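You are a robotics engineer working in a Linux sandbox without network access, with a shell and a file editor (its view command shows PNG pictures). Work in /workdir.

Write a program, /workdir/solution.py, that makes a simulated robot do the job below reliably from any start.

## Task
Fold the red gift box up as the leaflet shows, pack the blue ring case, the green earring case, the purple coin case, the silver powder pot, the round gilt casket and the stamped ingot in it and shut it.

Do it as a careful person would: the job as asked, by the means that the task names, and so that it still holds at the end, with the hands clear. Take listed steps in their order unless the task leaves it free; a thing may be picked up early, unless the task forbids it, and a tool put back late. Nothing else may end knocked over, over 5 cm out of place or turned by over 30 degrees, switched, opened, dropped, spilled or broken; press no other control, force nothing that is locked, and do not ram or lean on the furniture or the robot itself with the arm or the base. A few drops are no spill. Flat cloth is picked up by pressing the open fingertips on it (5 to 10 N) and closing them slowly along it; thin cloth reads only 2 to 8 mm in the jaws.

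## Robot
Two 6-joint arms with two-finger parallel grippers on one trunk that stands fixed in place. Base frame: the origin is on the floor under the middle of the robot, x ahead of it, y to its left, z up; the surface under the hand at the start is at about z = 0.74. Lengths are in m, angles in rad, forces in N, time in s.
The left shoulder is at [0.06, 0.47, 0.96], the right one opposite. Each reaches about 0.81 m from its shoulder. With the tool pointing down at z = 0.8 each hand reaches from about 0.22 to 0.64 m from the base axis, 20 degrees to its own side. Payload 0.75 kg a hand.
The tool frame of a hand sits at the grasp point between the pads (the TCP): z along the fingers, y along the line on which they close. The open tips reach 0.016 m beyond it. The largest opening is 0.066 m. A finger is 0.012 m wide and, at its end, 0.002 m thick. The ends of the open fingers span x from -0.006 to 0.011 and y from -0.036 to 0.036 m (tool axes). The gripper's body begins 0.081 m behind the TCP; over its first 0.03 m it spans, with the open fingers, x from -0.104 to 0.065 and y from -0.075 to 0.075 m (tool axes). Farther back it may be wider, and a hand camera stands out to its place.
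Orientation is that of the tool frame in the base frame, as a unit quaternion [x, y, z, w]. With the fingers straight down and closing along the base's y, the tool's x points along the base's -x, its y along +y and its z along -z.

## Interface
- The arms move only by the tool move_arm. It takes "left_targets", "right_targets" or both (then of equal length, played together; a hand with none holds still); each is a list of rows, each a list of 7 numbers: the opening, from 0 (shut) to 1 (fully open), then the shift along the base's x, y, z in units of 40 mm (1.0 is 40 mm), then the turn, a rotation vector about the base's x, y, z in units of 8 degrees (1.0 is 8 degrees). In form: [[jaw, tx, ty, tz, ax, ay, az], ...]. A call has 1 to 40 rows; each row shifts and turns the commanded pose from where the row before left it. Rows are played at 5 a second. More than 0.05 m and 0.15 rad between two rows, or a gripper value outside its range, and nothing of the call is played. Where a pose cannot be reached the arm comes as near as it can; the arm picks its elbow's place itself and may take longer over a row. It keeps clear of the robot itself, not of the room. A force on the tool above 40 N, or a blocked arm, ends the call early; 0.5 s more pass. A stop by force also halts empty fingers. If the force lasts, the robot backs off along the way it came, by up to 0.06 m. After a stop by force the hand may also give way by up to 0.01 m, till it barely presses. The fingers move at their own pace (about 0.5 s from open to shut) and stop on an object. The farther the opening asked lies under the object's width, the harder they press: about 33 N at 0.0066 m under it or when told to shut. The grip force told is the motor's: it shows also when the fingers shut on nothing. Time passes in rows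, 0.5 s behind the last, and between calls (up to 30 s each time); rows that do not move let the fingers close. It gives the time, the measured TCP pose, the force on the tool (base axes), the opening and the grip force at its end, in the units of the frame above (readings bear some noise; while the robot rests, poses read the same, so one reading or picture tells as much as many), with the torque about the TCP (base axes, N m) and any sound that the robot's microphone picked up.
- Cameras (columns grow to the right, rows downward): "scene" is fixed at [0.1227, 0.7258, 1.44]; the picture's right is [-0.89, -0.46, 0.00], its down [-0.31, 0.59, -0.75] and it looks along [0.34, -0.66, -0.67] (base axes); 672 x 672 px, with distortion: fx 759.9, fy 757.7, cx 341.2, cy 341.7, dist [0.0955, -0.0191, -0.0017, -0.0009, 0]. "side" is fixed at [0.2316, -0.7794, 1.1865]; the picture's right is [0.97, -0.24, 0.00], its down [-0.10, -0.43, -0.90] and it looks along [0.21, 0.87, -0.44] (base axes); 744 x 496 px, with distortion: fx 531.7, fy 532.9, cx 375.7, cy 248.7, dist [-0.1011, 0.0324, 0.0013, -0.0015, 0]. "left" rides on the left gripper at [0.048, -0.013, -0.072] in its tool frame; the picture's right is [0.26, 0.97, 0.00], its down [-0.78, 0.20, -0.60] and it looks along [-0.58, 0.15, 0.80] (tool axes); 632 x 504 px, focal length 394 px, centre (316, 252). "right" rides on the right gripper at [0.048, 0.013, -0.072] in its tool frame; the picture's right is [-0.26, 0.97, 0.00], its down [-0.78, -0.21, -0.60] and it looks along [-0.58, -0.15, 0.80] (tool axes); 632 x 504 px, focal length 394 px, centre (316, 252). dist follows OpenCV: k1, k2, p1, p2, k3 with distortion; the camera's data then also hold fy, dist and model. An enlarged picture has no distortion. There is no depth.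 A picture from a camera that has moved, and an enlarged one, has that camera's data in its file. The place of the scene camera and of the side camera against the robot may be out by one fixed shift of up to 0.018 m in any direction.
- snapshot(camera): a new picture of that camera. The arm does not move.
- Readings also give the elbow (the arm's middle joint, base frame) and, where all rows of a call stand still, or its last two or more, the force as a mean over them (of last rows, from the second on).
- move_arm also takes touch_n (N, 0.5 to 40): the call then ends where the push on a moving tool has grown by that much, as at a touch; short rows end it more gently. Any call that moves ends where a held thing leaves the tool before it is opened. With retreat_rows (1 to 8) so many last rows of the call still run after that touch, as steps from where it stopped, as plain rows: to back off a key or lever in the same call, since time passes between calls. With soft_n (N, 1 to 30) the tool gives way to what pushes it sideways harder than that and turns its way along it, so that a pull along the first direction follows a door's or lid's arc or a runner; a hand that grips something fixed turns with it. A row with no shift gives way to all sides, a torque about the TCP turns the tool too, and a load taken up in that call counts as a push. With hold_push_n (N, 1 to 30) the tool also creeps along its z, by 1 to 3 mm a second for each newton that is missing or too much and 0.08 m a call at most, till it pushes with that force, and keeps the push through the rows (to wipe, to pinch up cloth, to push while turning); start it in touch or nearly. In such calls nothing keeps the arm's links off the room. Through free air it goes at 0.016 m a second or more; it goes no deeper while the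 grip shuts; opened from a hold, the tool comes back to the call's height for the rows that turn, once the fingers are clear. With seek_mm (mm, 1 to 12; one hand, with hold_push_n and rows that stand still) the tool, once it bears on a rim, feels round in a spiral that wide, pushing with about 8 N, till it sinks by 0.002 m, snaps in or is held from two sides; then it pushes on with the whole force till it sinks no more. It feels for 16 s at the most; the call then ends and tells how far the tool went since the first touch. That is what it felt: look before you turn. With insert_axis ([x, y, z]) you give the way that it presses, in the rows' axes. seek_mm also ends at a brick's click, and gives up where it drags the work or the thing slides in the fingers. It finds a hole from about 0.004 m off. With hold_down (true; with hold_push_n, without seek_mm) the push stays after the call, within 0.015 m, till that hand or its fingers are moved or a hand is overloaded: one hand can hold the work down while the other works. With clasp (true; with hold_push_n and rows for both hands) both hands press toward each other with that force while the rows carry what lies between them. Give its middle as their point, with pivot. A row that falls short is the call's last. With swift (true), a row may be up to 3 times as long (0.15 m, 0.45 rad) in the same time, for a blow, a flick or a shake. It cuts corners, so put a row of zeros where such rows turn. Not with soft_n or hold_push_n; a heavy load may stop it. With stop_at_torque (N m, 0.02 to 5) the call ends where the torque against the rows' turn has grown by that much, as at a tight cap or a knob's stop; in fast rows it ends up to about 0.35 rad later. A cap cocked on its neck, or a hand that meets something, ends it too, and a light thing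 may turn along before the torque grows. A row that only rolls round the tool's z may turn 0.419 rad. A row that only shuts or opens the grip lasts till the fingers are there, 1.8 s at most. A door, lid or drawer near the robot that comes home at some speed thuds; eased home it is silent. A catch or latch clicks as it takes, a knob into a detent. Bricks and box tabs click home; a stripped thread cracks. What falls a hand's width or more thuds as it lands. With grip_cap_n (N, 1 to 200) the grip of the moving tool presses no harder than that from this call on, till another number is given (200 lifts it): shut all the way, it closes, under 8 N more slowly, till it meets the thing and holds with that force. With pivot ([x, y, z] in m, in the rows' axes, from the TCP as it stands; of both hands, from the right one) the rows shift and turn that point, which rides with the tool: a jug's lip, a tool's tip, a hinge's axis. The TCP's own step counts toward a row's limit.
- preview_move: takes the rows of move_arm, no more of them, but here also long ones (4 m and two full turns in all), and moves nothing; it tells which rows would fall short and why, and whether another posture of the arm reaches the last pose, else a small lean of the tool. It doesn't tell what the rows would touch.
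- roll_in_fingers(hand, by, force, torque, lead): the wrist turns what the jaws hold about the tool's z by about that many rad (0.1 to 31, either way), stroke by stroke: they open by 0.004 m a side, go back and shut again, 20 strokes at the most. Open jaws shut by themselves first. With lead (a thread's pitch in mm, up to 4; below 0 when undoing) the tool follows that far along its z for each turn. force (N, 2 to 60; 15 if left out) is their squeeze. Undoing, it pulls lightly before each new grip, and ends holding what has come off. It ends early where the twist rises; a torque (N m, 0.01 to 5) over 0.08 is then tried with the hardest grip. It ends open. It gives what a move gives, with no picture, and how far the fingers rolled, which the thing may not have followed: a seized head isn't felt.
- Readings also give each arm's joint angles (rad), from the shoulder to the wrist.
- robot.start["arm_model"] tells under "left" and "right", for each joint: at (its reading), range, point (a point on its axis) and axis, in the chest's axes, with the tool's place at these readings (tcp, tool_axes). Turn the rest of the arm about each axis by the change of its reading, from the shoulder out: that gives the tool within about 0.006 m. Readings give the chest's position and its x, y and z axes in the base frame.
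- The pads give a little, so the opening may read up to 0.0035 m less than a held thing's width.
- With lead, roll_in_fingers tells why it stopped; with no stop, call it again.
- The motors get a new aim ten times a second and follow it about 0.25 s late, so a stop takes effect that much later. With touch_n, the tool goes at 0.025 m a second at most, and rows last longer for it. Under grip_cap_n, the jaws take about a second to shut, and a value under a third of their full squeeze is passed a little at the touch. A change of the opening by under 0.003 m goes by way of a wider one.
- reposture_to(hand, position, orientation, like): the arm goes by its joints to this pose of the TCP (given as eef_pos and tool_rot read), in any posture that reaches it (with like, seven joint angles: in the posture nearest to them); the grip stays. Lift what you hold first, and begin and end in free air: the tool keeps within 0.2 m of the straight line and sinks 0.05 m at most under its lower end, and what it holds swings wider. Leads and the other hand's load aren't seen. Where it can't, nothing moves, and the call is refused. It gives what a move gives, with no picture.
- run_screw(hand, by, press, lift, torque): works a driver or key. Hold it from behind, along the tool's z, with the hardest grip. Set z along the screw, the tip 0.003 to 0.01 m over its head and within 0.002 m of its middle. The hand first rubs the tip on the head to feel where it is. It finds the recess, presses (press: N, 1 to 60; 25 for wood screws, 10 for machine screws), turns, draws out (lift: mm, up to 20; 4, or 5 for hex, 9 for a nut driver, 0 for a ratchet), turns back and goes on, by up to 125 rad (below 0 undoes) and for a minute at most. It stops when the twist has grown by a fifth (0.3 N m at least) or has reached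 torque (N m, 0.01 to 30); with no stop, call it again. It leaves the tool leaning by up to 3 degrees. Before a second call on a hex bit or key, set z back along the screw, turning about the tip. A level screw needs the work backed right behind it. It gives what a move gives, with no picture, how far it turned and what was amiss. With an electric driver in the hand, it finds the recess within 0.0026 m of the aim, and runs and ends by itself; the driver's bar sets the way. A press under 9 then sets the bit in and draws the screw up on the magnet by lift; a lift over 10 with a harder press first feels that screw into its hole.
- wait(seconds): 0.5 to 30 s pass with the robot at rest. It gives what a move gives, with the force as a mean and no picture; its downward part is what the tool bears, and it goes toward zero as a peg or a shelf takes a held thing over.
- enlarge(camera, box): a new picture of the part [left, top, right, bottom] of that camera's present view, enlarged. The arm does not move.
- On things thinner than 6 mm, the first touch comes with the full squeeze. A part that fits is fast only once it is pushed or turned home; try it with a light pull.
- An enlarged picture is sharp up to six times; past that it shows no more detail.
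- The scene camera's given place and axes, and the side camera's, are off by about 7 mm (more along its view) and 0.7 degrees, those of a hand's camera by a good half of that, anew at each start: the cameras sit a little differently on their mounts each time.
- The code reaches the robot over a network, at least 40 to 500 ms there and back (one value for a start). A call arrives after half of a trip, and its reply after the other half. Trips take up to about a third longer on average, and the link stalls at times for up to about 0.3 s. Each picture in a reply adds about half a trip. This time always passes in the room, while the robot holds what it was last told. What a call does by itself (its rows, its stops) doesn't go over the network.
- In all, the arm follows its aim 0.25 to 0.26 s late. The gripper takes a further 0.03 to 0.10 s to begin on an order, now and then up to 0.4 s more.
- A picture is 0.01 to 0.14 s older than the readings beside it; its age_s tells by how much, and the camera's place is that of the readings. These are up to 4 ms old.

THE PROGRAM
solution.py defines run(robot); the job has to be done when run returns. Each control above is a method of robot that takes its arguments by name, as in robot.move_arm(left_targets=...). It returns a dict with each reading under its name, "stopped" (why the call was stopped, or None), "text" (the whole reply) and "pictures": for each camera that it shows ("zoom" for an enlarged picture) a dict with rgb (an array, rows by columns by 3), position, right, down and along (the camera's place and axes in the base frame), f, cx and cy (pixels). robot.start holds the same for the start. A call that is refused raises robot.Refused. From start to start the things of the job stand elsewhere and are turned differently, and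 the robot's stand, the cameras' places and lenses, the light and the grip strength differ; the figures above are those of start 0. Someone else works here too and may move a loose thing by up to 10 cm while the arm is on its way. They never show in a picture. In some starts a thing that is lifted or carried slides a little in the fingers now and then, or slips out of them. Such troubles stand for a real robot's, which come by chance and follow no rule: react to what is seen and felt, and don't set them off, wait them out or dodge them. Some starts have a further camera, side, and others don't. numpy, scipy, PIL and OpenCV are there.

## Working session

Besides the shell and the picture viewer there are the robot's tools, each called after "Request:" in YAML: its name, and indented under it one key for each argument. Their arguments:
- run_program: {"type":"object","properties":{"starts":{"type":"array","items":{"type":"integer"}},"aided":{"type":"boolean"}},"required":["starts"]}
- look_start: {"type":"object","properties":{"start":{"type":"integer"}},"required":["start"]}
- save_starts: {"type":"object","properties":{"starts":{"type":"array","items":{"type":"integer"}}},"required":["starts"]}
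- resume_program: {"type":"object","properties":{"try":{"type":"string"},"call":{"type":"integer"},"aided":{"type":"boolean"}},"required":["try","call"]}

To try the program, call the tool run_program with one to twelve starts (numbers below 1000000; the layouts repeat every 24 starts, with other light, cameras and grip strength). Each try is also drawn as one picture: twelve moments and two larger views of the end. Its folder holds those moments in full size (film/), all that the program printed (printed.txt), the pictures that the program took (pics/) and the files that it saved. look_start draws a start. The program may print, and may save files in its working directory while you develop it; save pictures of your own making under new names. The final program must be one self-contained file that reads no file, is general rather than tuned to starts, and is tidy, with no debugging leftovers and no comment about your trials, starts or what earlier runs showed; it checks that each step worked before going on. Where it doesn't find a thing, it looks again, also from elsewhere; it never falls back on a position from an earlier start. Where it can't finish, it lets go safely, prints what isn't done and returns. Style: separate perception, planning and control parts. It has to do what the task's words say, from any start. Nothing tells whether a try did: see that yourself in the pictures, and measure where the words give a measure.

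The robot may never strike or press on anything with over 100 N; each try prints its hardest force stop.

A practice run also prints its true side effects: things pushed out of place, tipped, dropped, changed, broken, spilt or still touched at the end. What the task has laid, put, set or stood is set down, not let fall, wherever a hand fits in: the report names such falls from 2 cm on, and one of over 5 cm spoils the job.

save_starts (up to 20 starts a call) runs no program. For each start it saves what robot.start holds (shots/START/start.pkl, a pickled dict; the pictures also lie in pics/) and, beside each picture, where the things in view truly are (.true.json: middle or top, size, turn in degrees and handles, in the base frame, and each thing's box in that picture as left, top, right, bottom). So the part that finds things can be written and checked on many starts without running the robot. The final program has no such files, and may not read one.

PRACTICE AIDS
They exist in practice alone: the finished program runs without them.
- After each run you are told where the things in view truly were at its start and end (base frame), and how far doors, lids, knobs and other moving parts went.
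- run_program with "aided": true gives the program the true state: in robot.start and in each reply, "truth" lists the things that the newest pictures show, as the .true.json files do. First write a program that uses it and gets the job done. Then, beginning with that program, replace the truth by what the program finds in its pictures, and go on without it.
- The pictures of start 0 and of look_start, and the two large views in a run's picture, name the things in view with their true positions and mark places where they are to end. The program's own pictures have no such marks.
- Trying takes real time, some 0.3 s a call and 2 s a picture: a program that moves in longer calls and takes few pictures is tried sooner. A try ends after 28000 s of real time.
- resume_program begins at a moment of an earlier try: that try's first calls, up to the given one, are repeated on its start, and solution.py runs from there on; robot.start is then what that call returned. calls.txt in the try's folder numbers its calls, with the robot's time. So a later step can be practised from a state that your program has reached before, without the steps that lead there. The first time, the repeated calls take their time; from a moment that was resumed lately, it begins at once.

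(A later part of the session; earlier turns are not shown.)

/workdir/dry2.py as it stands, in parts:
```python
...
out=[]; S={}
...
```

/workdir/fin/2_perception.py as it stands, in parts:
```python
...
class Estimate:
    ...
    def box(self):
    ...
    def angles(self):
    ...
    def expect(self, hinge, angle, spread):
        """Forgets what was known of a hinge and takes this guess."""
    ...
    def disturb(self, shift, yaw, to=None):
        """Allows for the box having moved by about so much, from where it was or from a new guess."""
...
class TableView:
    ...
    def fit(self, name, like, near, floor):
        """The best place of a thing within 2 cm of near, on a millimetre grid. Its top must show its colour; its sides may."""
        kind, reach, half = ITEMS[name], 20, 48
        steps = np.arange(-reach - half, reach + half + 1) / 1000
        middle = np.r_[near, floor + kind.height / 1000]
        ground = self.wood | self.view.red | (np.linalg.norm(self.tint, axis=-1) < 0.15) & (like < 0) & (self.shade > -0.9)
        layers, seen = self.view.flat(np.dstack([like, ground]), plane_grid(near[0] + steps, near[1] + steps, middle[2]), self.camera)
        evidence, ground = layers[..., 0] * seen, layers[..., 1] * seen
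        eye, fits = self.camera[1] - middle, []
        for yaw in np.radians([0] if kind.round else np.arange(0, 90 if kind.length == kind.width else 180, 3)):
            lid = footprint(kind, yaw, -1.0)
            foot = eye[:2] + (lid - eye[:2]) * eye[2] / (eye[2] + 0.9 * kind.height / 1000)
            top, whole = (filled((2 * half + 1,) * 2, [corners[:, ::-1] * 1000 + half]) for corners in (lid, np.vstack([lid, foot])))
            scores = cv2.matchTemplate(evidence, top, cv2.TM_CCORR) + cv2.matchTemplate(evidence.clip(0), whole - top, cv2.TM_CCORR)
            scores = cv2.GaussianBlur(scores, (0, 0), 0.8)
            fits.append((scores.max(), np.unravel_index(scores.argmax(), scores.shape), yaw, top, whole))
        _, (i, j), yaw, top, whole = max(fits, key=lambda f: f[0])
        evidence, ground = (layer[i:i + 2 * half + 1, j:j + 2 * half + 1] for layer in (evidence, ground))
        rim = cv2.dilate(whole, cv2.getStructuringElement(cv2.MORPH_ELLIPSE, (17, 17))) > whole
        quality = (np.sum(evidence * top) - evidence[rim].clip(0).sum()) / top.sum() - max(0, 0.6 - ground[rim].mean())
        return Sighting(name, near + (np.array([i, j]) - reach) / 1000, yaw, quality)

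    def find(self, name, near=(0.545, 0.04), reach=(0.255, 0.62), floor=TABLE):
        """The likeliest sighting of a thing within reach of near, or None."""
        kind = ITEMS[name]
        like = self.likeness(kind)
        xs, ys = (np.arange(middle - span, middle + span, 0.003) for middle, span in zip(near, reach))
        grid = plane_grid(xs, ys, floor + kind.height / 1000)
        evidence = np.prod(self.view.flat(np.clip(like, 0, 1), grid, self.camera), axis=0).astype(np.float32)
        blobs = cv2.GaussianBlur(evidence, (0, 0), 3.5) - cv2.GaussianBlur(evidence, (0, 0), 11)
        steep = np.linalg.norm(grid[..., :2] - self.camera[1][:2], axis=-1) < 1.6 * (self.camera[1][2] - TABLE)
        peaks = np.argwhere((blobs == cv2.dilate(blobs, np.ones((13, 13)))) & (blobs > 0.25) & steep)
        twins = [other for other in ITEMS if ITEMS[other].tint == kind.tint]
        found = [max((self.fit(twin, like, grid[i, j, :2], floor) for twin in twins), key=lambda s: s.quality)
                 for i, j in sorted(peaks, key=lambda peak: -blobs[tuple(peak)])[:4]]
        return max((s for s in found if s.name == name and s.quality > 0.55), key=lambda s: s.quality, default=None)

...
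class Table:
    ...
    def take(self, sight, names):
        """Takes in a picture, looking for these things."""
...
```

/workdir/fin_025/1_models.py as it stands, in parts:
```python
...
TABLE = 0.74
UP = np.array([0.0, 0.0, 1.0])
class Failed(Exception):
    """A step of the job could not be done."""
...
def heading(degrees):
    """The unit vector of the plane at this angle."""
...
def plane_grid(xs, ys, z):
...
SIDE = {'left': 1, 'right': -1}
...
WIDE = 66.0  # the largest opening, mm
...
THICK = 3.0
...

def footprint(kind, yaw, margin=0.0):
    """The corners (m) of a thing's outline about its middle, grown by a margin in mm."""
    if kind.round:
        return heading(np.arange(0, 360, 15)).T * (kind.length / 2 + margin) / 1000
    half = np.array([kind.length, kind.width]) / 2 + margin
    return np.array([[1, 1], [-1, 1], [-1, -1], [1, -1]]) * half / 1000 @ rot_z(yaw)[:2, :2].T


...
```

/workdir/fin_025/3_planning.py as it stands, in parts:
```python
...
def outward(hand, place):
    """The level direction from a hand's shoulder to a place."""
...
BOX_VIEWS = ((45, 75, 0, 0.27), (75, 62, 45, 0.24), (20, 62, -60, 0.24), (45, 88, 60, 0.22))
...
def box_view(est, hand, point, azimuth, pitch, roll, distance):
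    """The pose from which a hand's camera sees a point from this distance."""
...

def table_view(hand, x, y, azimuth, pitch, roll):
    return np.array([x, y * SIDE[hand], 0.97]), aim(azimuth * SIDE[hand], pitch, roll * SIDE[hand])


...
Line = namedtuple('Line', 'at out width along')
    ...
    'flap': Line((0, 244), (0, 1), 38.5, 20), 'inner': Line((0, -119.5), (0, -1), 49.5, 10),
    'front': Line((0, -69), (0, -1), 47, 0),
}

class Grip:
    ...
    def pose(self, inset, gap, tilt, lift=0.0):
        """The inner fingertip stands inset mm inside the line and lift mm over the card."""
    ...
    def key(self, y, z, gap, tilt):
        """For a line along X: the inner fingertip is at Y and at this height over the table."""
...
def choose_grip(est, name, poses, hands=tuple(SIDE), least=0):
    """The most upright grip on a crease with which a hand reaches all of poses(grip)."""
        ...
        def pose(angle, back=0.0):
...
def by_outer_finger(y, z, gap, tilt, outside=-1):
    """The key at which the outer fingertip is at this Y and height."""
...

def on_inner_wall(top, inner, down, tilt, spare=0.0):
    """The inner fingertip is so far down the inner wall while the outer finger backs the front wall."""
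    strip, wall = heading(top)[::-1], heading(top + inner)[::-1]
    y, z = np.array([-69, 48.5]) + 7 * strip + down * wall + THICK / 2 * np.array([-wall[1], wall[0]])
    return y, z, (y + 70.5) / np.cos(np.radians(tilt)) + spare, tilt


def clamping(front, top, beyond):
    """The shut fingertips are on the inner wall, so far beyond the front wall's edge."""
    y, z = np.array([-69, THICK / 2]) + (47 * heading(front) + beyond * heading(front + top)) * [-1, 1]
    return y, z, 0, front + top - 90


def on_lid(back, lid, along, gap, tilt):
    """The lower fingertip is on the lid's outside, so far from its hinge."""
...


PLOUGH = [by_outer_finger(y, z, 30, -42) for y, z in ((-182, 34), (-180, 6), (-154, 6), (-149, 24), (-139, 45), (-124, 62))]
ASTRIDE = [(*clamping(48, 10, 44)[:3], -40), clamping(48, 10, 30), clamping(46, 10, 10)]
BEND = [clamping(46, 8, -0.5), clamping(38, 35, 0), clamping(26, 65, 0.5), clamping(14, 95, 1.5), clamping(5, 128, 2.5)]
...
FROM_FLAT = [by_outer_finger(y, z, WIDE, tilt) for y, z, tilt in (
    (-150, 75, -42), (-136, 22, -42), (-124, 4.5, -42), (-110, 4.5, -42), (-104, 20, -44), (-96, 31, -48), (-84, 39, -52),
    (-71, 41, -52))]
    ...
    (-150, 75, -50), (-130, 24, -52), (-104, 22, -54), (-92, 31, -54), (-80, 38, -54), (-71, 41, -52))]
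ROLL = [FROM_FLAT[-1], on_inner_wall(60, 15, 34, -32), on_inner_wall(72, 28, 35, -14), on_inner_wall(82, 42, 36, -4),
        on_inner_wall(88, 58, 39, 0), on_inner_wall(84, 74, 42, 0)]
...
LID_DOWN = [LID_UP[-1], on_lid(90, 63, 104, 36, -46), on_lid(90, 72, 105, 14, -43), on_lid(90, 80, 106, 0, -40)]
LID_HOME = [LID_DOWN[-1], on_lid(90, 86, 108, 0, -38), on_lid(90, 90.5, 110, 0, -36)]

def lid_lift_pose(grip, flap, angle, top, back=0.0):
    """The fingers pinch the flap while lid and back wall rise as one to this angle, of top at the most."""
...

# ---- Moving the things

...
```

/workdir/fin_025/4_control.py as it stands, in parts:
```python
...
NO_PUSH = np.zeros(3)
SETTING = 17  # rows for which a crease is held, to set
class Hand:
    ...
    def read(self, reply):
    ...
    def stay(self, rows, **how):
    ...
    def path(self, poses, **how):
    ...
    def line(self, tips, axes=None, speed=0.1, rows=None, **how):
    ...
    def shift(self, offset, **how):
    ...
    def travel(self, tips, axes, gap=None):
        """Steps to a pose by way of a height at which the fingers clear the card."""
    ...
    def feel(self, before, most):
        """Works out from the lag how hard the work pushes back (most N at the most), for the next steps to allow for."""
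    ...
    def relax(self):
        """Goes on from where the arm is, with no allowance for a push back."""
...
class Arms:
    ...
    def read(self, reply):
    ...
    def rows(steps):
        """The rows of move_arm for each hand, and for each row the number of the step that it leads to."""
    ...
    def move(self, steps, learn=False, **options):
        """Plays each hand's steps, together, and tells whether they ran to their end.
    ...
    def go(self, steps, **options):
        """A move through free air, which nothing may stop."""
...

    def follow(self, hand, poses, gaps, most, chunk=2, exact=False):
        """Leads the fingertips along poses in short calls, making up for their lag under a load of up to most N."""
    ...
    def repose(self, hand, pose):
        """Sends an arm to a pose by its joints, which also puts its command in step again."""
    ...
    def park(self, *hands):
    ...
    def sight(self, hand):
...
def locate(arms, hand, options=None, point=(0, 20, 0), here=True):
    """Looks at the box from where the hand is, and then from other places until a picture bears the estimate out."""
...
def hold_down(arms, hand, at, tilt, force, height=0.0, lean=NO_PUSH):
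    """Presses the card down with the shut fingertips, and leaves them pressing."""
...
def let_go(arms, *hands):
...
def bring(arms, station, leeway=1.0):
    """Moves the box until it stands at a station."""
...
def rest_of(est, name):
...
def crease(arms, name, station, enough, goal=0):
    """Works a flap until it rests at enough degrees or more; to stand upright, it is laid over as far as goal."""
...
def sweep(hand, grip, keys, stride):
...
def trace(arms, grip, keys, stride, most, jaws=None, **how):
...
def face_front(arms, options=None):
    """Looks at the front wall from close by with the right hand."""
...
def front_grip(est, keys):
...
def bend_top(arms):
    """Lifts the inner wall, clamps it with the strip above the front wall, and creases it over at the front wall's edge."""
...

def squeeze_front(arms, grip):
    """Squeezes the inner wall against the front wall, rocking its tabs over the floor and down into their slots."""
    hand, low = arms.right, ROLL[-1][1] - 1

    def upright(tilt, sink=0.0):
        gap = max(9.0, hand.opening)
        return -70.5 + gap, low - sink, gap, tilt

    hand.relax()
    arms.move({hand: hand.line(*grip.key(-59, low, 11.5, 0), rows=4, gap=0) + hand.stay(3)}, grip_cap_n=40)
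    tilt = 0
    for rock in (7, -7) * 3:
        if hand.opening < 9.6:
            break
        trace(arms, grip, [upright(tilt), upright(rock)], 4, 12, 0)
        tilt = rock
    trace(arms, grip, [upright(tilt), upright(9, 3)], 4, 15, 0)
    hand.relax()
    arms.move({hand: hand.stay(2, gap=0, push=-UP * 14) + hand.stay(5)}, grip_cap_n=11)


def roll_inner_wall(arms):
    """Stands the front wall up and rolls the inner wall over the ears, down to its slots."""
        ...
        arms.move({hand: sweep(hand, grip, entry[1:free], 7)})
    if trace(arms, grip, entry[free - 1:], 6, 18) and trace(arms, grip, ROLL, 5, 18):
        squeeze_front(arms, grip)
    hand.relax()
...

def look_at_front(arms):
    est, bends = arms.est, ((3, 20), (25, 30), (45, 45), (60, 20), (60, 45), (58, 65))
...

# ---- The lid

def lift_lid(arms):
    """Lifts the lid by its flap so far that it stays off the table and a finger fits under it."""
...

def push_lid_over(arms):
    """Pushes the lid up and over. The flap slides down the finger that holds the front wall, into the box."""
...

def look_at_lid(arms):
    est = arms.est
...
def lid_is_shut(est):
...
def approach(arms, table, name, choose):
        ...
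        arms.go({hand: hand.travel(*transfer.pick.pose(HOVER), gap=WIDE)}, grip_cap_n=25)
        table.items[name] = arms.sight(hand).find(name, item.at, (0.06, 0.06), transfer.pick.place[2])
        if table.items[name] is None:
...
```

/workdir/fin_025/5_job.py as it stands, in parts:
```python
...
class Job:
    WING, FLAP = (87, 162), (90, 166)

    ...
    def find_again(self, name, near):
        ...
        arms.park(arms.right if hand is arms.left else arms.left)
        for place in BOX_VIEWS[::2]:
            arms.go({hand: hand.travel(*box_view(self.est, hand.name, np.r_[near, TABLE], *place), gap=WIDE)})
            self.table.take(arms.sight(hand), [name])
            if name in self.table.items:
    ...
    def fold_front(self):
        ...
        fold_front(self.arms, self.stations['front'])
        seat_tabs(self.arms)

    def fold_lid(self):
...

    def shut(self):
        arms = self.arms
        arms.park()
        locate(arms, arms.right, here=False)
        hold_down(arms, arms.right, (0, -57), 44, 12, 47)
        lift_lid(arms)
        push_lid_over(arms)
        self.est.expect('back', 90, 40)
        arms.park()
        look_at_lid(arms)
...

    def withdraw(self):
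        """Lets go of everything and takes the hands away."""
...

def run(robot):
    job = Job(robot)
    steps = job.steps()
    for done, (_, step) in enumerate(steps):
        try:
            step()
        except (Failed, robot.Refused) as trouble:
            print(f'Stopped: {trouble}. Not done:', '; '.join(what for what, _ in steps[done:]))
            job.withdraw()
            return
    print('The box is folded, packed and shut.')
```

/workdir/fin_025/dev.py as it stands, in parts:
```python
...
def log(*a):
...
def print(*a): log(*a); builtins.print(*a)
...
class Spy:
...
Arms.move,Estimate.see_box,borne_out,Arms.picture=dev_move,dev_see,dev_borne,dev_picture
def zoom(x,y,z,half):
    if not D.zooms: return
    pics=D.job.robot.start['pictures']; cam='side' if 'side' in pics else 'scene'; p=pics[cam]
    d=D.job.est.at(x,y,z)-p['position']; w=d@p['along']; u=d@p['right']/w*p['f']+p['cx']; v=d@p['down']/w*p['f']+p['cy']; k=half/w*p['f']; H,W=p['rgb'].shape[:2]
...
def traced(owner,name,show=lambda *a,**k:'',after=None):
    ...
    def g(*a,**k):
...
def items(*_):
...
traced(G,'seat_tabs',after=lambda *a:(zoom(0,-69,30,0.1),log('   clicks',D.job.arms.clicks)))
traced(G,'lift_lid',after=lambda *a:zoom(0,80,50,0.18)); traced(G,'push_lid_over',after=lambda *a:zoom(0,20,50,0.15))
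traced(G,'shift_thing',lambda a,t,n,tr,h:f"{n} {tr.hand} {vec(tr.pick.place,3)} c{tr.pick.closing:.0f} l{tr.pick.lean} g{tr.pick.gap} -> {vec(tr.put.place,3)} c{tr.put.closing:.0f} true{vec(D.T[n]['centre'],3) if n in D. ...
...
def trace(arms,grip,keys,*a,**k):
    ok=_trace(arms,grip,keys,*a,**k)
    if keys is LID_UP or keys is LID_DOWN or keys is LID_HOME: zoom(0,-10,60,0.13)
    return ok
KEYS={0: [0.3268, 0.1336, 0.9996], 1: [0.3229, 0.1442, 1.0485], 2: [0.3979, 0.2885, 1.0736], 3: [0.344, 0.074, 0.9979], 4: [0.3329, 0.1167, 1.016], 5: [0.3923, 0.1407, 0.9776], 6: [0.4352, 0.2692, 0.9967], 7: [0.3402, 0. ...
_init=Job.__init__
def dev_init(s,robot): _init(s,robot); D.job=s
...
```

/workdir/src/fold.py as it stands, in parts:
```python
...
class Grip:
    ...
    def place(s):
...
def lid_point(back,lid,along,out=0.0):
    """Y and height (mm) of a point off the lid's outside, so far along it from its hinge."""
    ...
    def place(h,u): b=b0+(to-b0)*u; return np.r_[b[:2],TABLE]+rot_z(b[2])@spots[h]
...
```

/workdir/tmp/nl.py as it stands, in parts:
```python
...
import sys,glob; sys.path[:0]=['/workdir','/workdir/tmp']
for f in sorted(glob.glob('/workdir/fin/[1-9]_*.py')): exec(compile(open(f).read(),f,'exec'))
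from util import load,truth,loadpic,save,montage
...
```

```bash
cd /workdir; tail -14 runs/025_start3/log.txt | cut -c1-150; grep -n "^def inverse" -A42 fin/1_models.py; grep -n "JOINT_LOW\|JOINT_HIGH\|ELBOW_KINK\|^STIFF\|^DEAD\|^TIP\|^BODY\|^WIDE" fin/1_models.py | head; grep -n "    def joints" -A14 fin/2_perception.py
```

```text
#768 shift_thing:2001 l at[65 398 5] e[-1.0 -1.5 -1.0] F[-2 -0 4] o38.7 | inner=76 w-=89 flap=91 be+=87 w+=94 top=30 B[0.418 -0.002 0.741],0,t0
#769 shift_thing:2003 l at[65 397 65] e[-0.3 -2.1 -0.9] F[0 1 -7] o38.7 | inner=76 w-=89 flap=91 be+=87 w+=94 top=30 B[0.418 -0.002 0.741],0,t0
#771 shift_thing:2006 l at[-52 27 10] e[-2.3 1.5 1.0] F[-9 13 13] o38.7 | front=50 inner=76 be-=87 fe-=87 s-=84 be+=87 top=30 B[0.418 -0.003 0.741],0,
#772 shift_thing:2013 l at[-49 29 67] e[2.5 1.8 -3.3] F[2 -3 -5] o47.6 | front=50 inner=76 be-=87 fe-=87 s-=84 be+=87 top=30 B[0.418 -0.003 0.741],0,t
   arrived True [0.367 0.021 0.753]
#774 look pack:2163 l ok 113/137 m24,0 0.7s B[0.4135 -0.0014 0.1] front=47 top=29 inner=62 flap=91 s+=87 fe+=87 be+=87 w+=95 s-=84 fe-=87 be-=87 w-=88
== pack round gilt casket t=1534
== find_again ('round gilt casket', array([ 0.415, -0.469])) t=1542
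Stopped: the right hand cannot reach [ 0.288 -0.556  0.815]. Not done: pack the round gilt casket; pack the stamped ingot; shut the lid
== withdraw  t=1547
#780 withdraw:2189 l at[-90 364 264] e[0.5 -0.5 -0.7] F[1 -0 -5] o65.7 | be-=87 w-=89 flap=91 w+=94 B[0.418 -0.003 0.741],0,t0
#782 withdraw:2189 r at[-131 -559 140] e[1.0 -1.0 0.6] F[-0 1 -7] o66.0 | be-=87 w-=89 flap=91 w+=94 B[0.418 -0.003 0.741],0,t0
#785 zoom | inner=76 be-=87 fe-=87 w-=89 flap=91 w+=94 top=30 B[0.418 -0.003 0.741],0,t0
== end t=1577 clicks 0 | inner=76 be-=87 fe-=87 w-=89 flap=91 w+=94 top=30 B[0.418 -0.003 0.741],0,t0
111:def inverse(hand, place, axes):
112-    """The elbow-up joint angles for a pose of the TCP, or None if it is too far."""
113-    side = SIDE[hand]
114-    wrist = place - axes[:, 2] * WRIST_TO_TCP - shoulder(hand)
115-    span = np.linalg.norm(wrist)
116-    if span > UPPER_ARM + FOREARM - 0.0005:
117-        return None
118-    waist = -side * np.arctan2(wrist[1], wrist[0])
119-    slope = np.arctan2(np.hypot(wrist[0], wrist[1]), wrist[2])
120-    upper = slope - np.arccos((UPPER_ARM ** 2 + span ** 2 - FOREARM ** 2) / (2 * UPPER_ARM * span)) - ELBOW_KINK
121-    fore = slope + np.arccos((FOREARM ** 2 + span ** 2 - UPPER_ARM ** 2) / (2 * FOREARM * span))
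122-    rest = (rot_z(-side * waist) @ rot_y(fore)).T @ axes
123-    return np.array([waist, upper, fore - upper, -side * np.arctan2(rest[1, 2], rest[0, 2]),
124-                     np.arccos(np.clip(rest[2, 2], -1, 1)), -side * np.arctan2(rest[2, 1], -rest[2, 0])])
125-
126-
127-def jacobian(hand, q):
128-    tcp, _, places, axes = chain(hand, q)
129-    return np.vstack([np.cross(axes, tcp - places).T, axes.T])
130-
131-
132-def sag(hand, q):
133-    """How far the arm's own weight turns each joint."""
134-    _, tool, places, axes = chain(hand, q)
135-    links = [((places[1] + places[2]) / 2, 2, 0.8), ((places[2] + places[3]) / 2, 3, 0.75),
136-             (places[3] + tool[:, 2] * 0.09, 6, 0.75)]
137-    torque = np.zeros(6)
138-    for middle, joints, mass in links:
139-        torque[:joints] -= np.cross(axes, middle - places)[:joints, 2] * 9.81 * mass
140-    return torque * [0, 0.0027, 0.0026, 0.02, 0.012, 0]
141-
142-
143-def finger_points(side, opening):
144-    """The corners of one finger in the tool frame, for an opening in mm."""
145-    return FINGER * [1, side, 1] + [0, side * opening / 2000, 0]
146-
147-
148-def arm_balls(hand, q):
149-    """Balls (middle, radius) that hold the gripper and the forearm."""
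150-    tcp, tool, places, _ = chain(hand, q)
151-    gripper = [(tcp - tool[:, 2] * back, size) for back, size in ((0, 0.065), (0.05, 0.09), (0.12, 0.15))]
152-    return gripper + [(place, 0.08) for place in np.linspace(places[3], places[2], 5)]
153-
77:UPPER_ARM, FOREARM, WRIST_TO_TCP, ELBOW_KINK = 0.3059, 0.3001, 0.1999, 0.1948
78:JOINT_LOW = np.array([-3.054, -1.815, 0.035, -3.054, -1.832, -3.054])
79:JOINT_HIGH = np.array([3.054, 1.221, 3.106, 3.054, 2.199, 3.054])
80:STIFFNESS = np.array([80.0, 265.0, 290.0, 66.0, 150.0, 14.0])  # N m per rad
81:DEADBAND = np.array([2.5, 11.7, 8.0, 3.5, 3.5, 3.5]) / 1000  # rad by which friction lets a joint trail
82:WIDE = 66.0  # the largest opening, mm
83:TIP = np.array([0.0031, 0.0, 0.016])  # the point between the fingertips, tool frame
86:BODY = np.array([[x, y, z] for x in (-0.104, 0.065) for y in (-0.075, 0.075) for z in (-0.081, -0.111)])
97:    elbow = root + (waist @ rot_y(q[1] + ELBOW_KINK))[:, 2] * UPPER_ARM
120:    upper = slope - np.arccos((UPPER_ARM ** 2 + span ** 2 - FOREARM ** 2) / (2 * UPPER_ARM * span)) - ELBOW_KINK
323:    def joints(self, hand, tips, axes):
324-        """The joint readings at which the fingertips have this pose, or None if they cannot have it."""
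325-        arm = self.x[self.ARM[hand]]
326-        q = inverse(hand, tips - axes @ TIP - arm[12:], axes)
327-        return None if q is None or np.any((q - arm[:6] < JOINT_LOW) | (q - arm[:6] > JOINT_HIGH)) else q - arm[:6]
328-
329-    def mount(self, hand, x=None):
330-        """The hand camera's pose in the tool frame."""
331-        arm, side = (self.x if x is None else x)[self.ARM[hand]], SIDE[hand]
332-        axes = frame([-0.5766, 0.1527 * side, 0.8026], np.array([-0.7758, 0.2056 * side, -0.5965]))
333-        return axes @ turn(arm[6:9]), np.array([0.048, -0.013 * side, -0.072]) + arm[9:12]
334-
335-    def camera(self, hand, q, x=None):
336-        (place, axes), (mount_axes, mount_place) = self.tool(hand, q, x), self.mount(hand, x)
337-        return axes @ mount_axes, place + axes @ mount_place
```

```bash
cd /workdir; sed -n '/^class Estimate/,/^    def tool/p' fin/2_perception.py; sed -n '/^    def see_box/,/^Sighting/p' fin/2_perception.py; sed -n '/^def borne_out/,/^$/p;/^def best_option/,/^$/p' fin/2_perception.py; cat dry2.py
```

```text
class Estimate:
    """A Kalman filter over both arms' calibration, the box's pose and its hinge angles.

    An arm's calibration is six joint offsets, its camera's turn and shift, and a shift of the whole arm.
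    """
    ARM = {'left': slice(0, 15), 'right': slice(15, 30)}
    BOX, FOLDS = slice(30, 33), slice(33, None)

    def __init__(self):
        arm = [0.015, 0.01, 0.01, 0.05, 0.03, 0.04] + [0.008] * 3 + [0.004] * 6
        self.x = np.zeros(33 + len(HINGES))
        self.cov = np.diag(np.r_[arm, arm, 0.015, 0.015, 0.05, [0.05] * len(HINGES)] ** 2)
        self.posture = {}
        self.fingers_seen = set()
        self.box_seen = dict.fromkeys(SIDE, 0)
        self.doubt = np.zeros(2)

    @property
    def box(self):
        return self.x[self.BOX].copy()

    @property
    def angles(self):
        return dict(zip(HINGES, self.x[self.FOLDS]))

    def at(self, x, y, z=0.0):
        """A place of the box frame (mm) in the base frame."""
        return np.r_[self.box[:2], TABLE] + self.way(x, y, z) / 1000

    def way(self, x, y, z=0.0):
        """A direction of the box frame in the base frame."""
        return rot_z(self.box[2]) @ [x, y, z]

    def tool(self, hand, q, x=None):
    def see_box(self, hand, q, view, options=None):
        """Corrects the estimate by a picture of the box and tells whether the picture bears it out.

        Options are guesses at the angles of the hinges that have just been worked, to choose among.
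        """
        play = np.arange(self.ARM[hand].stop - 3, self.ARM[hand].stop)
        self.cov[play, play] += min(1.0, np.linalg.norm(q - self.posture.get(hand, q))) * 0.0007 ** 2
        self.posture[hand] = q
        camera = self.relative(hand, q, self.x)
        noise = [0.003] * 3 + [0.0006] * 3 + [0.03] * len(HINGES)

        def joined(other, angles):
            return np.r_[rotvec(camera[0].T @ other[0]), other[1], [angles[name] for name in HINGES]]

        def split(values):
            return (camera[0] @ turn(values[:3]), values[3:6]), dict(zip(HINGES, values[6:]))

        def measure(x):
            return joined(self.relative(hand, q, x), dict(zip(HINGES, x[self.FOLDS])))

        def match(values, reach):
            misfit = match_card(view, *split(values), reach)
            return lambda v: misfit(*split(v))

        mean, _, spread = self._predict(measure, noise, self.x)
        starts = [(mean, (14, 9, 6, 4, 3, 2))]
        if self.box_seen[hand] < 3:
            turned = camera[0] @ turn(coarse_turn(view, camera, self.angles)), camera[1]
            starts.append((joined(turned, self.angles), (24, 16, 12, 9, 6, 4, 3, 2)))
        elif options or self.doubt[0] > 0.002:
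            found = search_card(view, camera, self.angles, options or [{}], *np.maximum([0.006, 0.03], 3 * self.doubt))
            starts = [(joined(*guess), (10, 6, 3, 2)) for guess in found]
        fits = [robust_fit(match, mean, spread, start, reaches) for start, reaches in starts]
        fit = max(fits, key=lambda f: np.dot(support(view, *split(f[0])), [1, -0.5]))
        if not borne_out(view, *split(fit[0]), carried_by(options[0]) if options else None):
            return False
        self._correct(measure, noise, (mean, spread), fit)
        self.doubt = np.zeros(2)
        self.box_seen[hand] += 1
        return True


def borne_out(view, camera, angles, watched):
    """Whether the picture shows the box so, and the watched panels in particular."""
    hits, sought = support(view, camera, angles)
    lacking, spare = mismatch(view, camera, angles)
    if hits < max(20, 0.55 * sought + 6) or lacking > 0.3 or spare > 0.14:
        return False
    hits, sought = support(view, camera, angles, watched or NAMES)
    return hits >= max(8, 0.55 * sought)


# ---- The table and the things on it

Sighting = namedtuple('Sighting', 'name at yaw quality')
def borne_out(view, camera, angles, watched):
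    """Whether the picture shows the box so, and the watched panels in particular."""
    hits, sought = support(view, camera, angles)
    lacking, spare = mismatch(view, camera, angles)
    if hits < max(20, 0.55 * sought + 6) or lacking > 0.3 or spare > 0.14:
        return False
    hits, sought = support(view, camera, angles, watched or NAMES)
    return hits >= max(8, 0.55 * sought)

# kinematic dry run of the final code: ideal robot, perception from truth
import sys,glob,json,pickle,time,numpy as np
G={}
for f in sorted(glob.glob('fin/[1-5]_*.py')): exec(compile(open(f).read(),f,'exec'),G)
globals().update(G)
import util
out=[]; S={}
def move(s,steps,learn=False,**kw):
    rows,owner=s.rows(steps); S['t']+=len(owner)*0.2+0.9; S['n']+=1+len(owner)//40
    for h,v in steps.items():
        h.q=h.goal; h.command=v[-1][1:]; h.opening=h.gap if h.gap>0 else S.get('w',3); h.torque=h.torque*0+(0.2*np.random.randn(3))
        for a,b in zip(v,v[1:]): S['jump']=max(S['jump'],np.linalg.norm(a.place-b.place))
    return True
def repose(s,h,pose): h.q=h.goal=h.posture(*pose); h.command=forward(h.name,h.q)
class V: pass
def picture(s,h): S['t']+=1.5; S['pics']+=1; return V()
class Sight:
    view=None
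    def find(s,name,near=None,*a): return S['items'][name]
    def cover(s,*a): return 1
def sight(s,h): S['t']+=1.5; S['pics']+=1; return Sight()
def see_box(s,h,q,v,options=None):
    s.box_seen[h]+=1
    if options and len(options[0])==3 and options[-1]['front']==90:
        for n in('front','top','inner'): s.expect(n,90,1)
    if options and len(options[0])==2:
        for n in('back','lid'): s.expect(n,90,1)
    if options and len(options[0])==1:
        n=list(options[0])[0]
        if s.angles[n]>80: s.expect(n,max(88,s.angles[n]),1)
    return True
def take(s,sight,names):
    for n in names: s.items[n]=S['items'][n]
Arms.move=move; Arms.repose=repose; Arms.picture=picture; Arms.sight=sight; Arms.wait=lambda s,t:S.update(t=S['t']+t); Estimate.see_box=see_box; Table.take=take; G['TableView']=lambda *a:None
Hand.feel=lambda *a:None; Table.edge=property(lambda s:S['edge'])
def find_blank(s,views):
    s.est.x[Estimate.BOX]=S['box']; g=Table.GRID; s.table.votes=np.where((g[...,1]>-0.43)&(g[...,1]<0.55)&(g[...,0]<0.8)&~((g[...,0]>0.64)&(g[...,1]>-0.2)&(g[...,1]<0.3)),1.0,-1.0)
Job.find_blank=find_blank
def wrapf(name,show,before=None,after=None):
    f=G[name]
    def g(*a,**k):
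        if before: before(*a)
        out.append(show(*a)); r=f(*a,**k)
        if after: after(*a)
        return r
    G[name]=g
wrapf('prise',lambda a,g,*_:f'p{g.hand[0]}{g.lean}',lambda *a:S.update(w=45),lambda *a:S.update(w=3)); wrapf('wrap',lambda a,g,*_:f'w{g.lean}'); wrapf('slide',lambda *a:'slide'); wrapf('carry',lambda *a:'carry')
wrapf('shift_thing',lambda a,t,n,tr,h:f"{n.split()[-2][:4]}:{tr.hand[0]}{tr.pick.lean}{'' if tr.pick.gap==66 else 'n'}"+('' if abs(tr.put.place[1])<0.1 else f'>{tr.put.place[0]:.2f},{tr.put.place[1]:.2f}'),lambda a,t,n,tr,*_:S.update(w=tr.pick.span),lambda a,t,n,*_:(S.update(w=3),S['items'].update({n:t.items[n]})))
wrapf('roll_inner_wall',lambda a:'roll'); wrapf('bend_top',lambda a:'bend')
_fg=G['front_grip']
def fg(*a):
    g=_fg(*a); out.append(f'g{g.lean}'); return g
G['front_grip']=fg
G['print']=lambda *a:out.append(' '.join(a)[:90])
class Rb:
    class Refused(Exception): pass
for k in map(int,sys.argv[1:]) if len(sys.argv)>1 else range(24):
    r=Rb(); r.start=util.load(k); r.start['pictures']={}; r.start['text']=''; T=util.truth(k); out.clear(); t0=time.time()
    import re
    D=eval(re.search(r'STARTS=(\{.*\})',open('dry.py').read()).group(1)); x,y,a=D[k]
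    S.update(t=0,n=0,pics=0,jump=0,w=3,box=np.array([x,y,np.radians(a)]),edge=0.337 if k==20 else 0.283,items={})
    for j,n in enumerate(ITEMS):
        t=T.get(n) or util.truth(k+24).get(n) if k<16 else T.get(n)
        S['items'][n]=Sighting(n,np.array(t['centre'][:2]),np.radians(t['yaw']),0.9) if t else Sighting(n,np.array([0.34+0.05*j,0.48 if j in(0,1,3) else -0.38]),0.3,0.9)
    G['run'](r); print(k,f"t{S['t']:.0f} n{S['n']} p{S['pics']} j{S['jump']*1000:.0f} {time.time()-t0:.0f}s",' '.join(out))
```

```bash
cd /workdir
cat > tmp/ed.py <<'E'
def sub(path,old,new,count=1):
    s=open(path).read(); assert s.count(old)>=1,(path,old[:60]); assert count!=1 or s.count(old)==1,('many',old[:60]); open(path,'w').write(s.replace(old,new))
def span(path,start,end,new):
    s=open(path).read(); a=s.index(start); b=s.index(end,a); open(path,'w').write(s[:a]+new+s[b:])
M,V,P,C,J,DEV=['/workdir/fin/'+n for n in('1_models.py','2_perception.py','3_planning.py','4_control.py','5_job.py','dev.py')]
E
python3 - <<'E'
exec(open('/workdir/tmp/ed.py').read())
# perception
sub(M,"""

def footprint(""","""RIM = 0.0148  # the height of the rim of their tops


def footprint(""")
sub(V,"middle = np.r_[near, floor + kind.height / 1000]","middle = np.r_[near, floor + RIM]")
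sub(V,"(eye[2] + 0.9 * kind.height / 1000)","(eye[2] + 0.9 * RIM)")
sub(V,"grid = plane_grid(xs, ys, floor + kind.height / 1000)","grid = plane_grid(xs, ys, floor + RIM)")
sub(V,"reach=(0.255, 0.62), floor=TABLE):","reach=(0.255, 0.62), floor=TABLE, least=0.7):")
sub(V,"s.quality > 0.55","s.quality > least")
sub(C,"(0.06, 0.06), transfer.pick.place[2])","(0.06, 0.06), transfer.pick.place[2], 0.55)")
# planning
sub(P,"""def table_view(""","""def thing_view(est, hand, at, roll):
    x, y, _ = outward(hand, np.r_[at, TABLE])
    return box_view(est, hand, np.r_[at, TABLE], -SIDE[hand] * np.degrees(np.arctan2(y, x)), 92, roll, 0.26)


def table_view(""")
sub(P,"""    'front': Line((0, -69), (0, -1), 47, 0),
""","""    'front': Line((0, -69), (0, -1), 47, 0), 'lid': Line((0, 116), (0, 1), 128, 0),
""")
span(P,"def on_inner_wall(","def clamping(",'''def over_front(y, z, tilt):
    """The inner fingertip is at this Y and height while the outer finger backs the upright front wall."""
    return y, z, (y + 70.5) / np.cos(np.radians(tilt)), tilt


''')
span(P,"def on_lid(","ASTRIDE =",'''def lid_point(back, lid, along, flap=0, down=0):
    """The Y and height of a point on the outside of the lid, so far from its hinge, or of one so far down its flap."""
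    wall, cover, face = heading(back), heading(back + lid), heading(back + lid + flap)
    return np.array([69, THICK / 2]) + 47 * wall + along * cover + down * face + THICK / 2 * np.array([face[1], -face[0]])


def under_lid(back, lid, along, gap=WIDE):
    """The left hand's lower fingertip is on the lid's outside, so far from its hinge."""
    return by_outer_finger(*lid_point(back, lid, along), gap, -52, 1)


def on_lid(lid, gap, tilt):
    """The right hand's inner fingertip is on top of the lid, near the flap."""
    return *lid_point(90, lid, 106), gap, tilt


def round_corner(lid, flap):
    """The same, with the outer fingertip on the flap."""
    run, rise = lid_point(90, lid, 128, flap, 23) - lid_point(90, lid, 106)
    return on_lid(lid, np.hypot(run, rise), np.degrees(np.arctan2(rise, -run)))


PLOUGH = [by_outer_finger(y, z, gap, -42) for y, z, gap in (
    (-182, 34, 56), (-180, 6, 56), (-152, 6, 56), (-150, 24, 50), (-142, 47, 40), (-127, 66, 30))]
''')
span(P,"ROLL = [","def lid_lift_pose(",'''ROLL = [FROM_FLAT[-1], over_front(-36, 66, -48), over_front(-38, 50, -38), over_front(-40, 37, -24), over_front(-39, 26, -10),
        over_front(-38, 11.5, 0)]
LID_ENTRY = [by_outer_finger(y, z, WIDE, -52, 1) for y, z in ((275, 90), (262, 7), (225, 7))]
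LID_UP = [LID_ENTRY[-1], under_lid(14, 2, 98), under_lid(30, 5, 98), under_lid(50, 9, 98), under_lid(70, 10, 98),
          under_lid(88, 14, 98), under_lid(90, 27, 85), under_lid(90, 40, 72)]
LID_OVER = [LID_UP[-1], under_lid(90, 48, 70, 36), under_lid(90, 58, 70, 0)]
BACKSTOP = [(24, 97, 0, -52), (92, 72, 0, -50), (88, 40, 0, -48), (71.8, 40, 0, -48)]
HANDOVER = [(-116, 95, 0, -48), (-44, 146, 64, -25), on_lid(54, 64, -25), on_lid(60.5, 64, -25)]
TUCK = [round_corner(66, 85), round_corner(71, 107), round_corner(76.5, 107)]
HOME = [TUCK[-1], on_lid(76.5, 46, -22), on_lid(77.5, 62, -14), on_lid(90.5, 62, -12)]


''')
# control
span(C,"    def follow(","    def repose(",'''    def follow(self, hand, poses, gaps, most, chunk=2, exact=False, backing=None):
        """Leads the fingertips along poses in short calls, making up for their lag under a load of up to most N.

        Backing names another hand and the pose in which it is to stand its ground meanwhile.
        """
        gaps, backing = np.broadcast_to(gaps, len(poses)), backing or {}
        for first in [*range(0, len(poses), chunk)] + [len(poses) - 1] * 3 * exact:
            steps = {other: other.path([pose]) for other, pose in backing.items()}
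            steps[hand] = hand.path(poses[first:first + chunk], gap=gaps[first:first + chunk])
            before = {each: each.q for each in steps}
            if not self.move(steps):
                return False
            for each in steps:
                each.feel(before[each], most)
            lags = [np.linalg.norm(each.pose()[0] - pose[0]) for each, pose in {hand: poses[-1], **backing}.items()]
            if first + chunk >= len(poses) and max(lags) < 0.0012:
                break
        return True

''')
span(C,"def squeeze_front(","def roll_inner_wall(",'''def squeeze_front(arms, grip):
    """Squeezes the inner wall against the front wall, rocking its tabs over the floor until they click into their slots."""
    hand, clicks, tilt = arms.right, arms.clicks, 0

    def upright(tilt):
        gap = max(9.0, hand.opening)
        return -70.5 + gap, 10.5 if gap > 10.5 else 7.5, gap, tilt

    hand.relax()
    arms.move({hand: hand.line(*grip.key(-59, 10.5, 11.5, 0), rows=4, gap=0) + hand.stay(3)}, grip_cap_n=40)
    for rock in (9, -7) * 3 + (9,):
        trace(arms, grip, [upright(tilt), upright(rock)], 4, 15, 0)
        tilt = rock
        if rock > 0 and arms.clicks > clicks:
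            break
    hand.relax()
    arms.move({hand: hand.stay(2, gap=0, push=-UP * 14) + hand.stay(5)}, grip_cap_n=11)


''')
sub(C,"""    if trace(arms, grip, entry[free - 1:], 6, 18) and trace(arms, grip, ROLL, 5, 18):
""","""    if trace(arms, grip, entry[free - 1:], 6, 18) and all(
            trace(arms, grip, leg, 5, 18) and hand.opening < leg[1][2] + 4 for leg in zip(ROLL, ROLL[1:])):
""")
span(C,"def look_at_front(","# ---- The lid",'''def front_stands(arms):
    """Looks whether the front wall has stayed upright, which it does only with the inner wall rolled down."""
    est, bends = arms.est, ((3, 20), (25, 30), (45, 45), (60, 20), (60, 45), (58, 65))
    est.disturb(0.004, 1.5)
    for hinge in ('front', 'top', 'inner'):
        est.expect(hinge, 60, 40)
    for hinge in ('side-', 'side+', 'front ear-', 'front ear+'):
        est.expect(hinge, est.angles[hinge], 5)
    options = [{'front': front, 'top': top, 'inner': inner} for front in (0, 18, 36, 50, 65) for top, inner in bends]
    locate(arms, arms.right, options + [{'front': 90, 'top': 84, 'inner': 95}], (0, -70, 20), here=False)
    if est.angles['front'] < 82:
        return False
    for hinge, angle in (('front', 89.5), ('top', 87), ('inner', 92)):
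        est.expect(hinge, angle, 0.7)
    est.disturb(0.002, 0.7)
    return True


def seat_tabs(arms):
    """Presses on the top of the front wall, to push the tabs right down into their slots."""
    hand = arms.right
    hold_down(arms, hand, (0, -64), 28, 12, 48.5)
    for force in (20, 27):
        arms.move({hand: hand.stay(2, push=-UP * force) + hand.stay(3)})
    let_go(arms, hand)


def fold_front(arms, station):
    est = arms.est
    for _ in range(6):
        if est.angles['front'] < 22:
            crease(arms, 'inner', station, 14)
        bring(arms, station, 2)
        locate(arms, arms.left, here=False)
        hold_down(arms, arms.left, (10, 50), 44, 24, lean=est.way(0, -2))
        face_front(arms)
        if rest_of(est, 'inner') < 55 and est.angles['front'] < 35:
            bend_top(arms)
        if rest_of(est, 'inner') >= 55 or est.angles['front'] >= 35:
            roll_inner_wall(arms)
        let_go(arms, arms.left)
        est.expect('front', 90, 40)
        arms.park()
        if front_stands(arms):
            seat_tabs(arms)
            if front_stands(arms) and arms.clicks:
                break
        arms.park()
    arms.park()
    if est.angles['front'] < 82:
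        raise Failed('the tabs of the inner wall do not take')


''')
span(C,"def push_lid_over(","def look_at_lid(",'''def is_at(hand, grip, key, leeway):
    return np.linalg.norm(hand.pose()[0] - grip.key(*key)[0]) < leeway


def push_lid_over(arms, grip):
    """Stands the back wall up with the left hand and tips the lid forward until its wings are in the box."""
    est, hand = arms.est, arms.left
    back, lid = est.angles['back'], est.angles['lid']
    if back + lid < 35:
        entry, way = LID_ENTRY, LID_UP
    else:
        entry = [(y + off, z + up, gap, tilt) for y, z, gap, tilt in [under_lid(back, lid, 98)] for off, up in ((60, 40), (30, 0), (8, 0))]
        way = entry[-1:] + ([under_lid(78, min(lid, 45), 90)] + LID_UP[-1:] if lid > 14 else LID_UP[-3:])
    arms.go({hand: hand.travel(*grip.key(*entry[0]), gap=WIDE) + sweep(hand, grip, entry[:2], 14)})
    return (arms.move({hand: sweep(hand, grip, entry[1:], 7)}) and trace(arms, grip, way, 8, 10, chunk=3)
            and trace(arms, grip, LID_OVER, 6, 12, exact=True) and is_at(hand, grip, LID_OVER[-1], 0.008))


def tuck_flap(arms, left_grip):
    """The right hand takes the lid over and bends the flap into the box, while the left backs the box from behind."""
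    est, left, right = arms.est, arms.left, arms.right
    reach = [HANDOVER[-1], on_lid(60.5, 62, 3), round_corner(60.5, est.angles['flap'])]
    grip = front_grip(est, HANDOVER + reach + TUCK + HOME)
    right.relax()
    if not (arms.move({right: right.shift(UP * 0.002, push=NO_PUSH) + right.line(*grip.key(*HANDOVER[0]))})
            and arms.move({right: right.line(*grip.key(*HANDOVER[1]), gap=64) + sweep(right, grip, HANDOVER[1:3], 10)}, learn=True)
            and trace(arms, grip, HANDOVER[2:], 4, 8, exact=True)):
        return False
    left.relax()
    if not (arms.move({left: sweep(left, left_grip, LID_OVER[-1:] + BACKSTOP[:3], 12)}, learn=True)
            and arms.move({left: sweep(left, left_grip, BACKSTOP[2:], 5), right: sweep(right, grip, reach[:2], 7)})):
        return False
    backing = {left: left_grip.key(*BACKSTOP[-1])}
    if not (trace(arms, grip, reach[1:] + TUCK[:2], 4, 14, exact=True, backing=backing)
            and trace(arms, grip, TUCK[1:], 3, 14, backing=backing) and is_at(right, grip, TUCK[-1], 0.006)):
        return False
    left.relax()
    right.relax()
    return (arms.move({right: sweep(right, grip, HOME[:3], 7), left: left.stay(3) + left.shift(est.way(0, 0.02, 0.005))})
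            and trace(arms, grip, HOME[2:], 4, 12, exact=True) and arms.move({right: right.stay(SETTING)}))


def shut_lid(arms):
    """Shuts the lid, which is then held by its flap springing against the inner wall, and eases the hands off."""
    est, left, right = arms.est, arms.left, arms.right
    locate(arms, right, here=False)
    hold_down(arms, right, (0, -64), 48, 12, 48.5)
    if est.angles['back'] < 12:
        lift_lid(arms)
    grip = choose_grip(est, 'lid', lambda g: [g.key(*key) for key in LID_ENTRY + LID_UP + LID_OVER + BACKSTOP], ['left'])
    if push_lid_over(arms, grip):
        tuck_flap(arms, grip)
    for hand in (left, right):
        hand.relax()
    arms.move({left: left.stay(1, push=NO_PUSH) + left.shift(est.way(0, 0.09, 0.06), speed=0.06)})
    arms.move({right: right.stay(1, push=NO_PUSH) + right.shift(UP * 0.012, speed=0.03)
               + right.shift(est.way(0, -0.05, 0.09), speed=0.07)})
    est.expect('back', 90, 40)
    arms.park()


''')
span(C,"def look_at_lid(","# ---- Moving the things",'''def lid_is_shut(arms):
    est = arms.est
    est.disturb(0.005, 2)
    est.expect('back', 75, 40)
    est.expect('lid', 45, 40)
    est.expect('flap', max(est.angles['flap'], 62), 20)
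    flap = est.angles['flap']
    options = [{'back': back, 'lid': lid, 'flap': flap} for back in (0, 20, 40, 55, 70) for lid in (0, 20, 40, 55)]
    locate(arms, arms.right, options + [{'back': 87, 'lid': lid, 'flap': 88} for lid in (72, 79, 86, 93)], (0, 0, 50), here=False)
    arms.park()
    return est.angles['back'] > 80 and est.angles['back'] + est.angles['lid'] > 176


''')
# job
sub(J,"WING, FLAP = (87, 162), (90, 166)","WING, FLAP = (87, 162), (52, 104)")
span(J,"        for place in BOX_VIEWS[::2]:","            self.table.take(arms.sight(hand), [name])","""        for roll in (-55, 55):
            arms.go({hand: hand.travel(*thing_view(self.est, hand.name, near, roll), gap=WIDE)})
""")
sub(J,"""        seat_tabs(self.arms)
""","")
span(J,"    def shut(self):","    def withdraw(",'''    def shut(self):
        self.arms.park()
        for _ in range(3):
            shut_lid(self.arms)
            if lid_is_shut(self.arms):
                return
        raise Failed('the lid does not stay shut')

''')
span(J,"def run(robot):","    print('The box is folded",'''def run(robot):
    job = Job(robot)
    steps = job.steps()
    for done, (_, step) in enumerate(steps):
        trouble = job.attempt(step) and job.attempt(step, afresh=done > 0)
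        if trouble:
            print(f'Stopped: {trouble}. Not done:', '; '.join(what for what, _ in steps[done:]))
            return
''')
sub(J,"""    def withdraw(self):""","""    def attempt(self, step, afresh=False):
        \"\"\"Runs a step, if need be after a fresh look at the box. Gives what went wrong, or None.\"\"\"
        try:
            if afresh:
                self.est.disturb(0.008, 3)
                locate(self.arms, self.arms.left, here=False)
                self.arms.park()
            step()
        except (Failed, self.robot.Refused) as trouble:
            self.withdraw()
            return str(trouble)
        return None

    def withdraw(self):""")
# dev
sub(DEV,"def zoom(x,y,z,half):","def zoom(x,y,z,half,cam='side'):")
sub(DEV,"cam='side' if 'side' in pics else 'scene'","cam=cam if cam in pics else 'scene'")
sub(DEV,"traced(G,'push_lid_over',after=lambda *a:zoom(0,20,50,0.15))","traced(G,'push_lid_over',after=lambda r,*a:(log('   ok',r),zoom(0,20,50,0.15,'scene'))); traced(G,'tuck_flap',after=lambda r,*a:(log('   ok',r),zoom(0,20,50,0.15))); traced(G,'shut_lid',after=lambda *a:(zoom(0,20,50,0.15),zoom(0,20,50,0.15,'scene'))); traced(G,'lid_is_shut',after=lambda r,*a:log('   shut',r))")
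sub(DEV,"    if keys is LID_UP or keys is LID_DOWN or keys is LID_HOME: zoom(0,-10,60,0.13)","    if any(keys[-1] is key for key in (HANDOVER[-1],TUCK[1],TUCK[2])): zoom(0,-10,60,0.13,'scene'); zoom(0,-10,60,0.13)")
sub(DEV,"_init=Job.__init__","""_attempt=Job.attempt
def dev_attempt(s,step,afresh=False):
    r=_attempt(s,step,afresh)
    if r: print('TROUBLE',r)
    return r
Job.attempt=dev_attempt
_init=Job.__init__""")
E
python3 - <<'E'
import re
s=open('/workdir/dry2.py').read()
s=s.replace("""    if options and len(options[0])==3 and options[-1]['front']==90:
        for n in('front','top','inner'): s.expect(n,90,1)
    if options and len(options[0])==2:
        for n in('back','lid'): s.expect(n,90,1)""","""    if options and options[-1].get('front')==90:
        for n in('front','top','inner'): s.expect(n,90,1)
        S['arms'].clicks=1
    if options and 'lid' in options[0]:
        S['lids']+=1
        for n,v in zip(('back','lid'),[(52,26),(52,56),(90,90)][S['lids']-1]): s.expect(n,v,1)""")
s=s.replace("    rows,owner=s.rows(steps);","    S['arms']=s; rows,owner=s.rows(steps);").replace("S.update(t=0,","S.update(lids=0,t=0,").replace("Hand.feel=lambda *a:None;","Hand.feel=lambda *a:None; _att=Job.attempt; Job.attempt=lambda s,*a,**k:(lambda r:(out.append('TROUBLE '+r) if r else 0,r)[1])(_att(s,*a,**k));")
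open('/workdir/dry2.py','w').write(s)
E
export OMP_NUM_THREADS=1 OPENBLAS_NUM_THREADS=1; python3 dry2.py 0 3 & python3 dry2.py 20 11; wait
```

```text
20 t1442 n580 p94 j40 19s ring:l12>0.58,0.38 earr:l0>0.48,0.41 slide pl16 pl16 pl16 w16 w16 carry pl12 pl12 pl12 w12 w12 carry pr4 bend g0 roll g0 carry pl4 pl4 pl4 w4 carry pl4 pl4 pl4 w4 pl4 pl4 pl4 w4 ring:l-8 earr:l0 coin:r-8 powd:l0 gilt:r-12 stam:r0 g0 g0 g0 The box is folded, packed and shut.
11 t1465 n585 p95 j39 29s earr:l0>0.41,0.45 coin:r0>0.33,-0.33 powd:l0>0.34,0.49 stam:r0>0.54,-0.33 slide pl4 pl4 pl4 pl4 w4 w4 pl10 pl10 pl10 w10 w10 carry pr4 bend g0 roll g0 carry pl4 pl4 pl4 w4 carry pl4 pl4 pl4 w4 pl4 pl4 pl4 w4 ring:l-8 earr:l0 coin:r-8 powd:l0 gilt:r16 stam:r0 g0 g0 g0 The box is folded, packed and shut.
0 t1434 n576 p93 j39 34s powd:l0>0.48,0.42 gilt:r0>0.42,-0.34 stam:r0>0.53,-0.32 slide pl4 pl4 pl4 w4 w4 pl10 pl10 pl10 w10 w10 carry pr4 bend g0 roll g0 carry pl4 pl4 pl4 w4 carry pl4 pl4 pl4 w4 pl4 pl4 pl4 w4 ring:l-8 earr:l0 coin:r-8 powd:l0 gilt:r0 stam:r0 g0 g0 g0 The box is folded, packed and shut.
3 t1458 n591 p93 j39 24s ring:l4>0.58,0.32 powd:l0>0.34,0.46 slide pl4 pl4 pl4 w4 w4 pl10 pl10 pl10 w10 w10 carry pr4 bend g0 roll g0 carry pl4 pl4 pl4 w4 carry pl4 pl4 pl4 pl4 w4 pl4 pl4 pl4 w4 ring:l-8 earr:l0 coin:r-8 powd:l0 gilt:r0 stam:r0 g0 g0 g0 The box is folded, packed and shut.
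```

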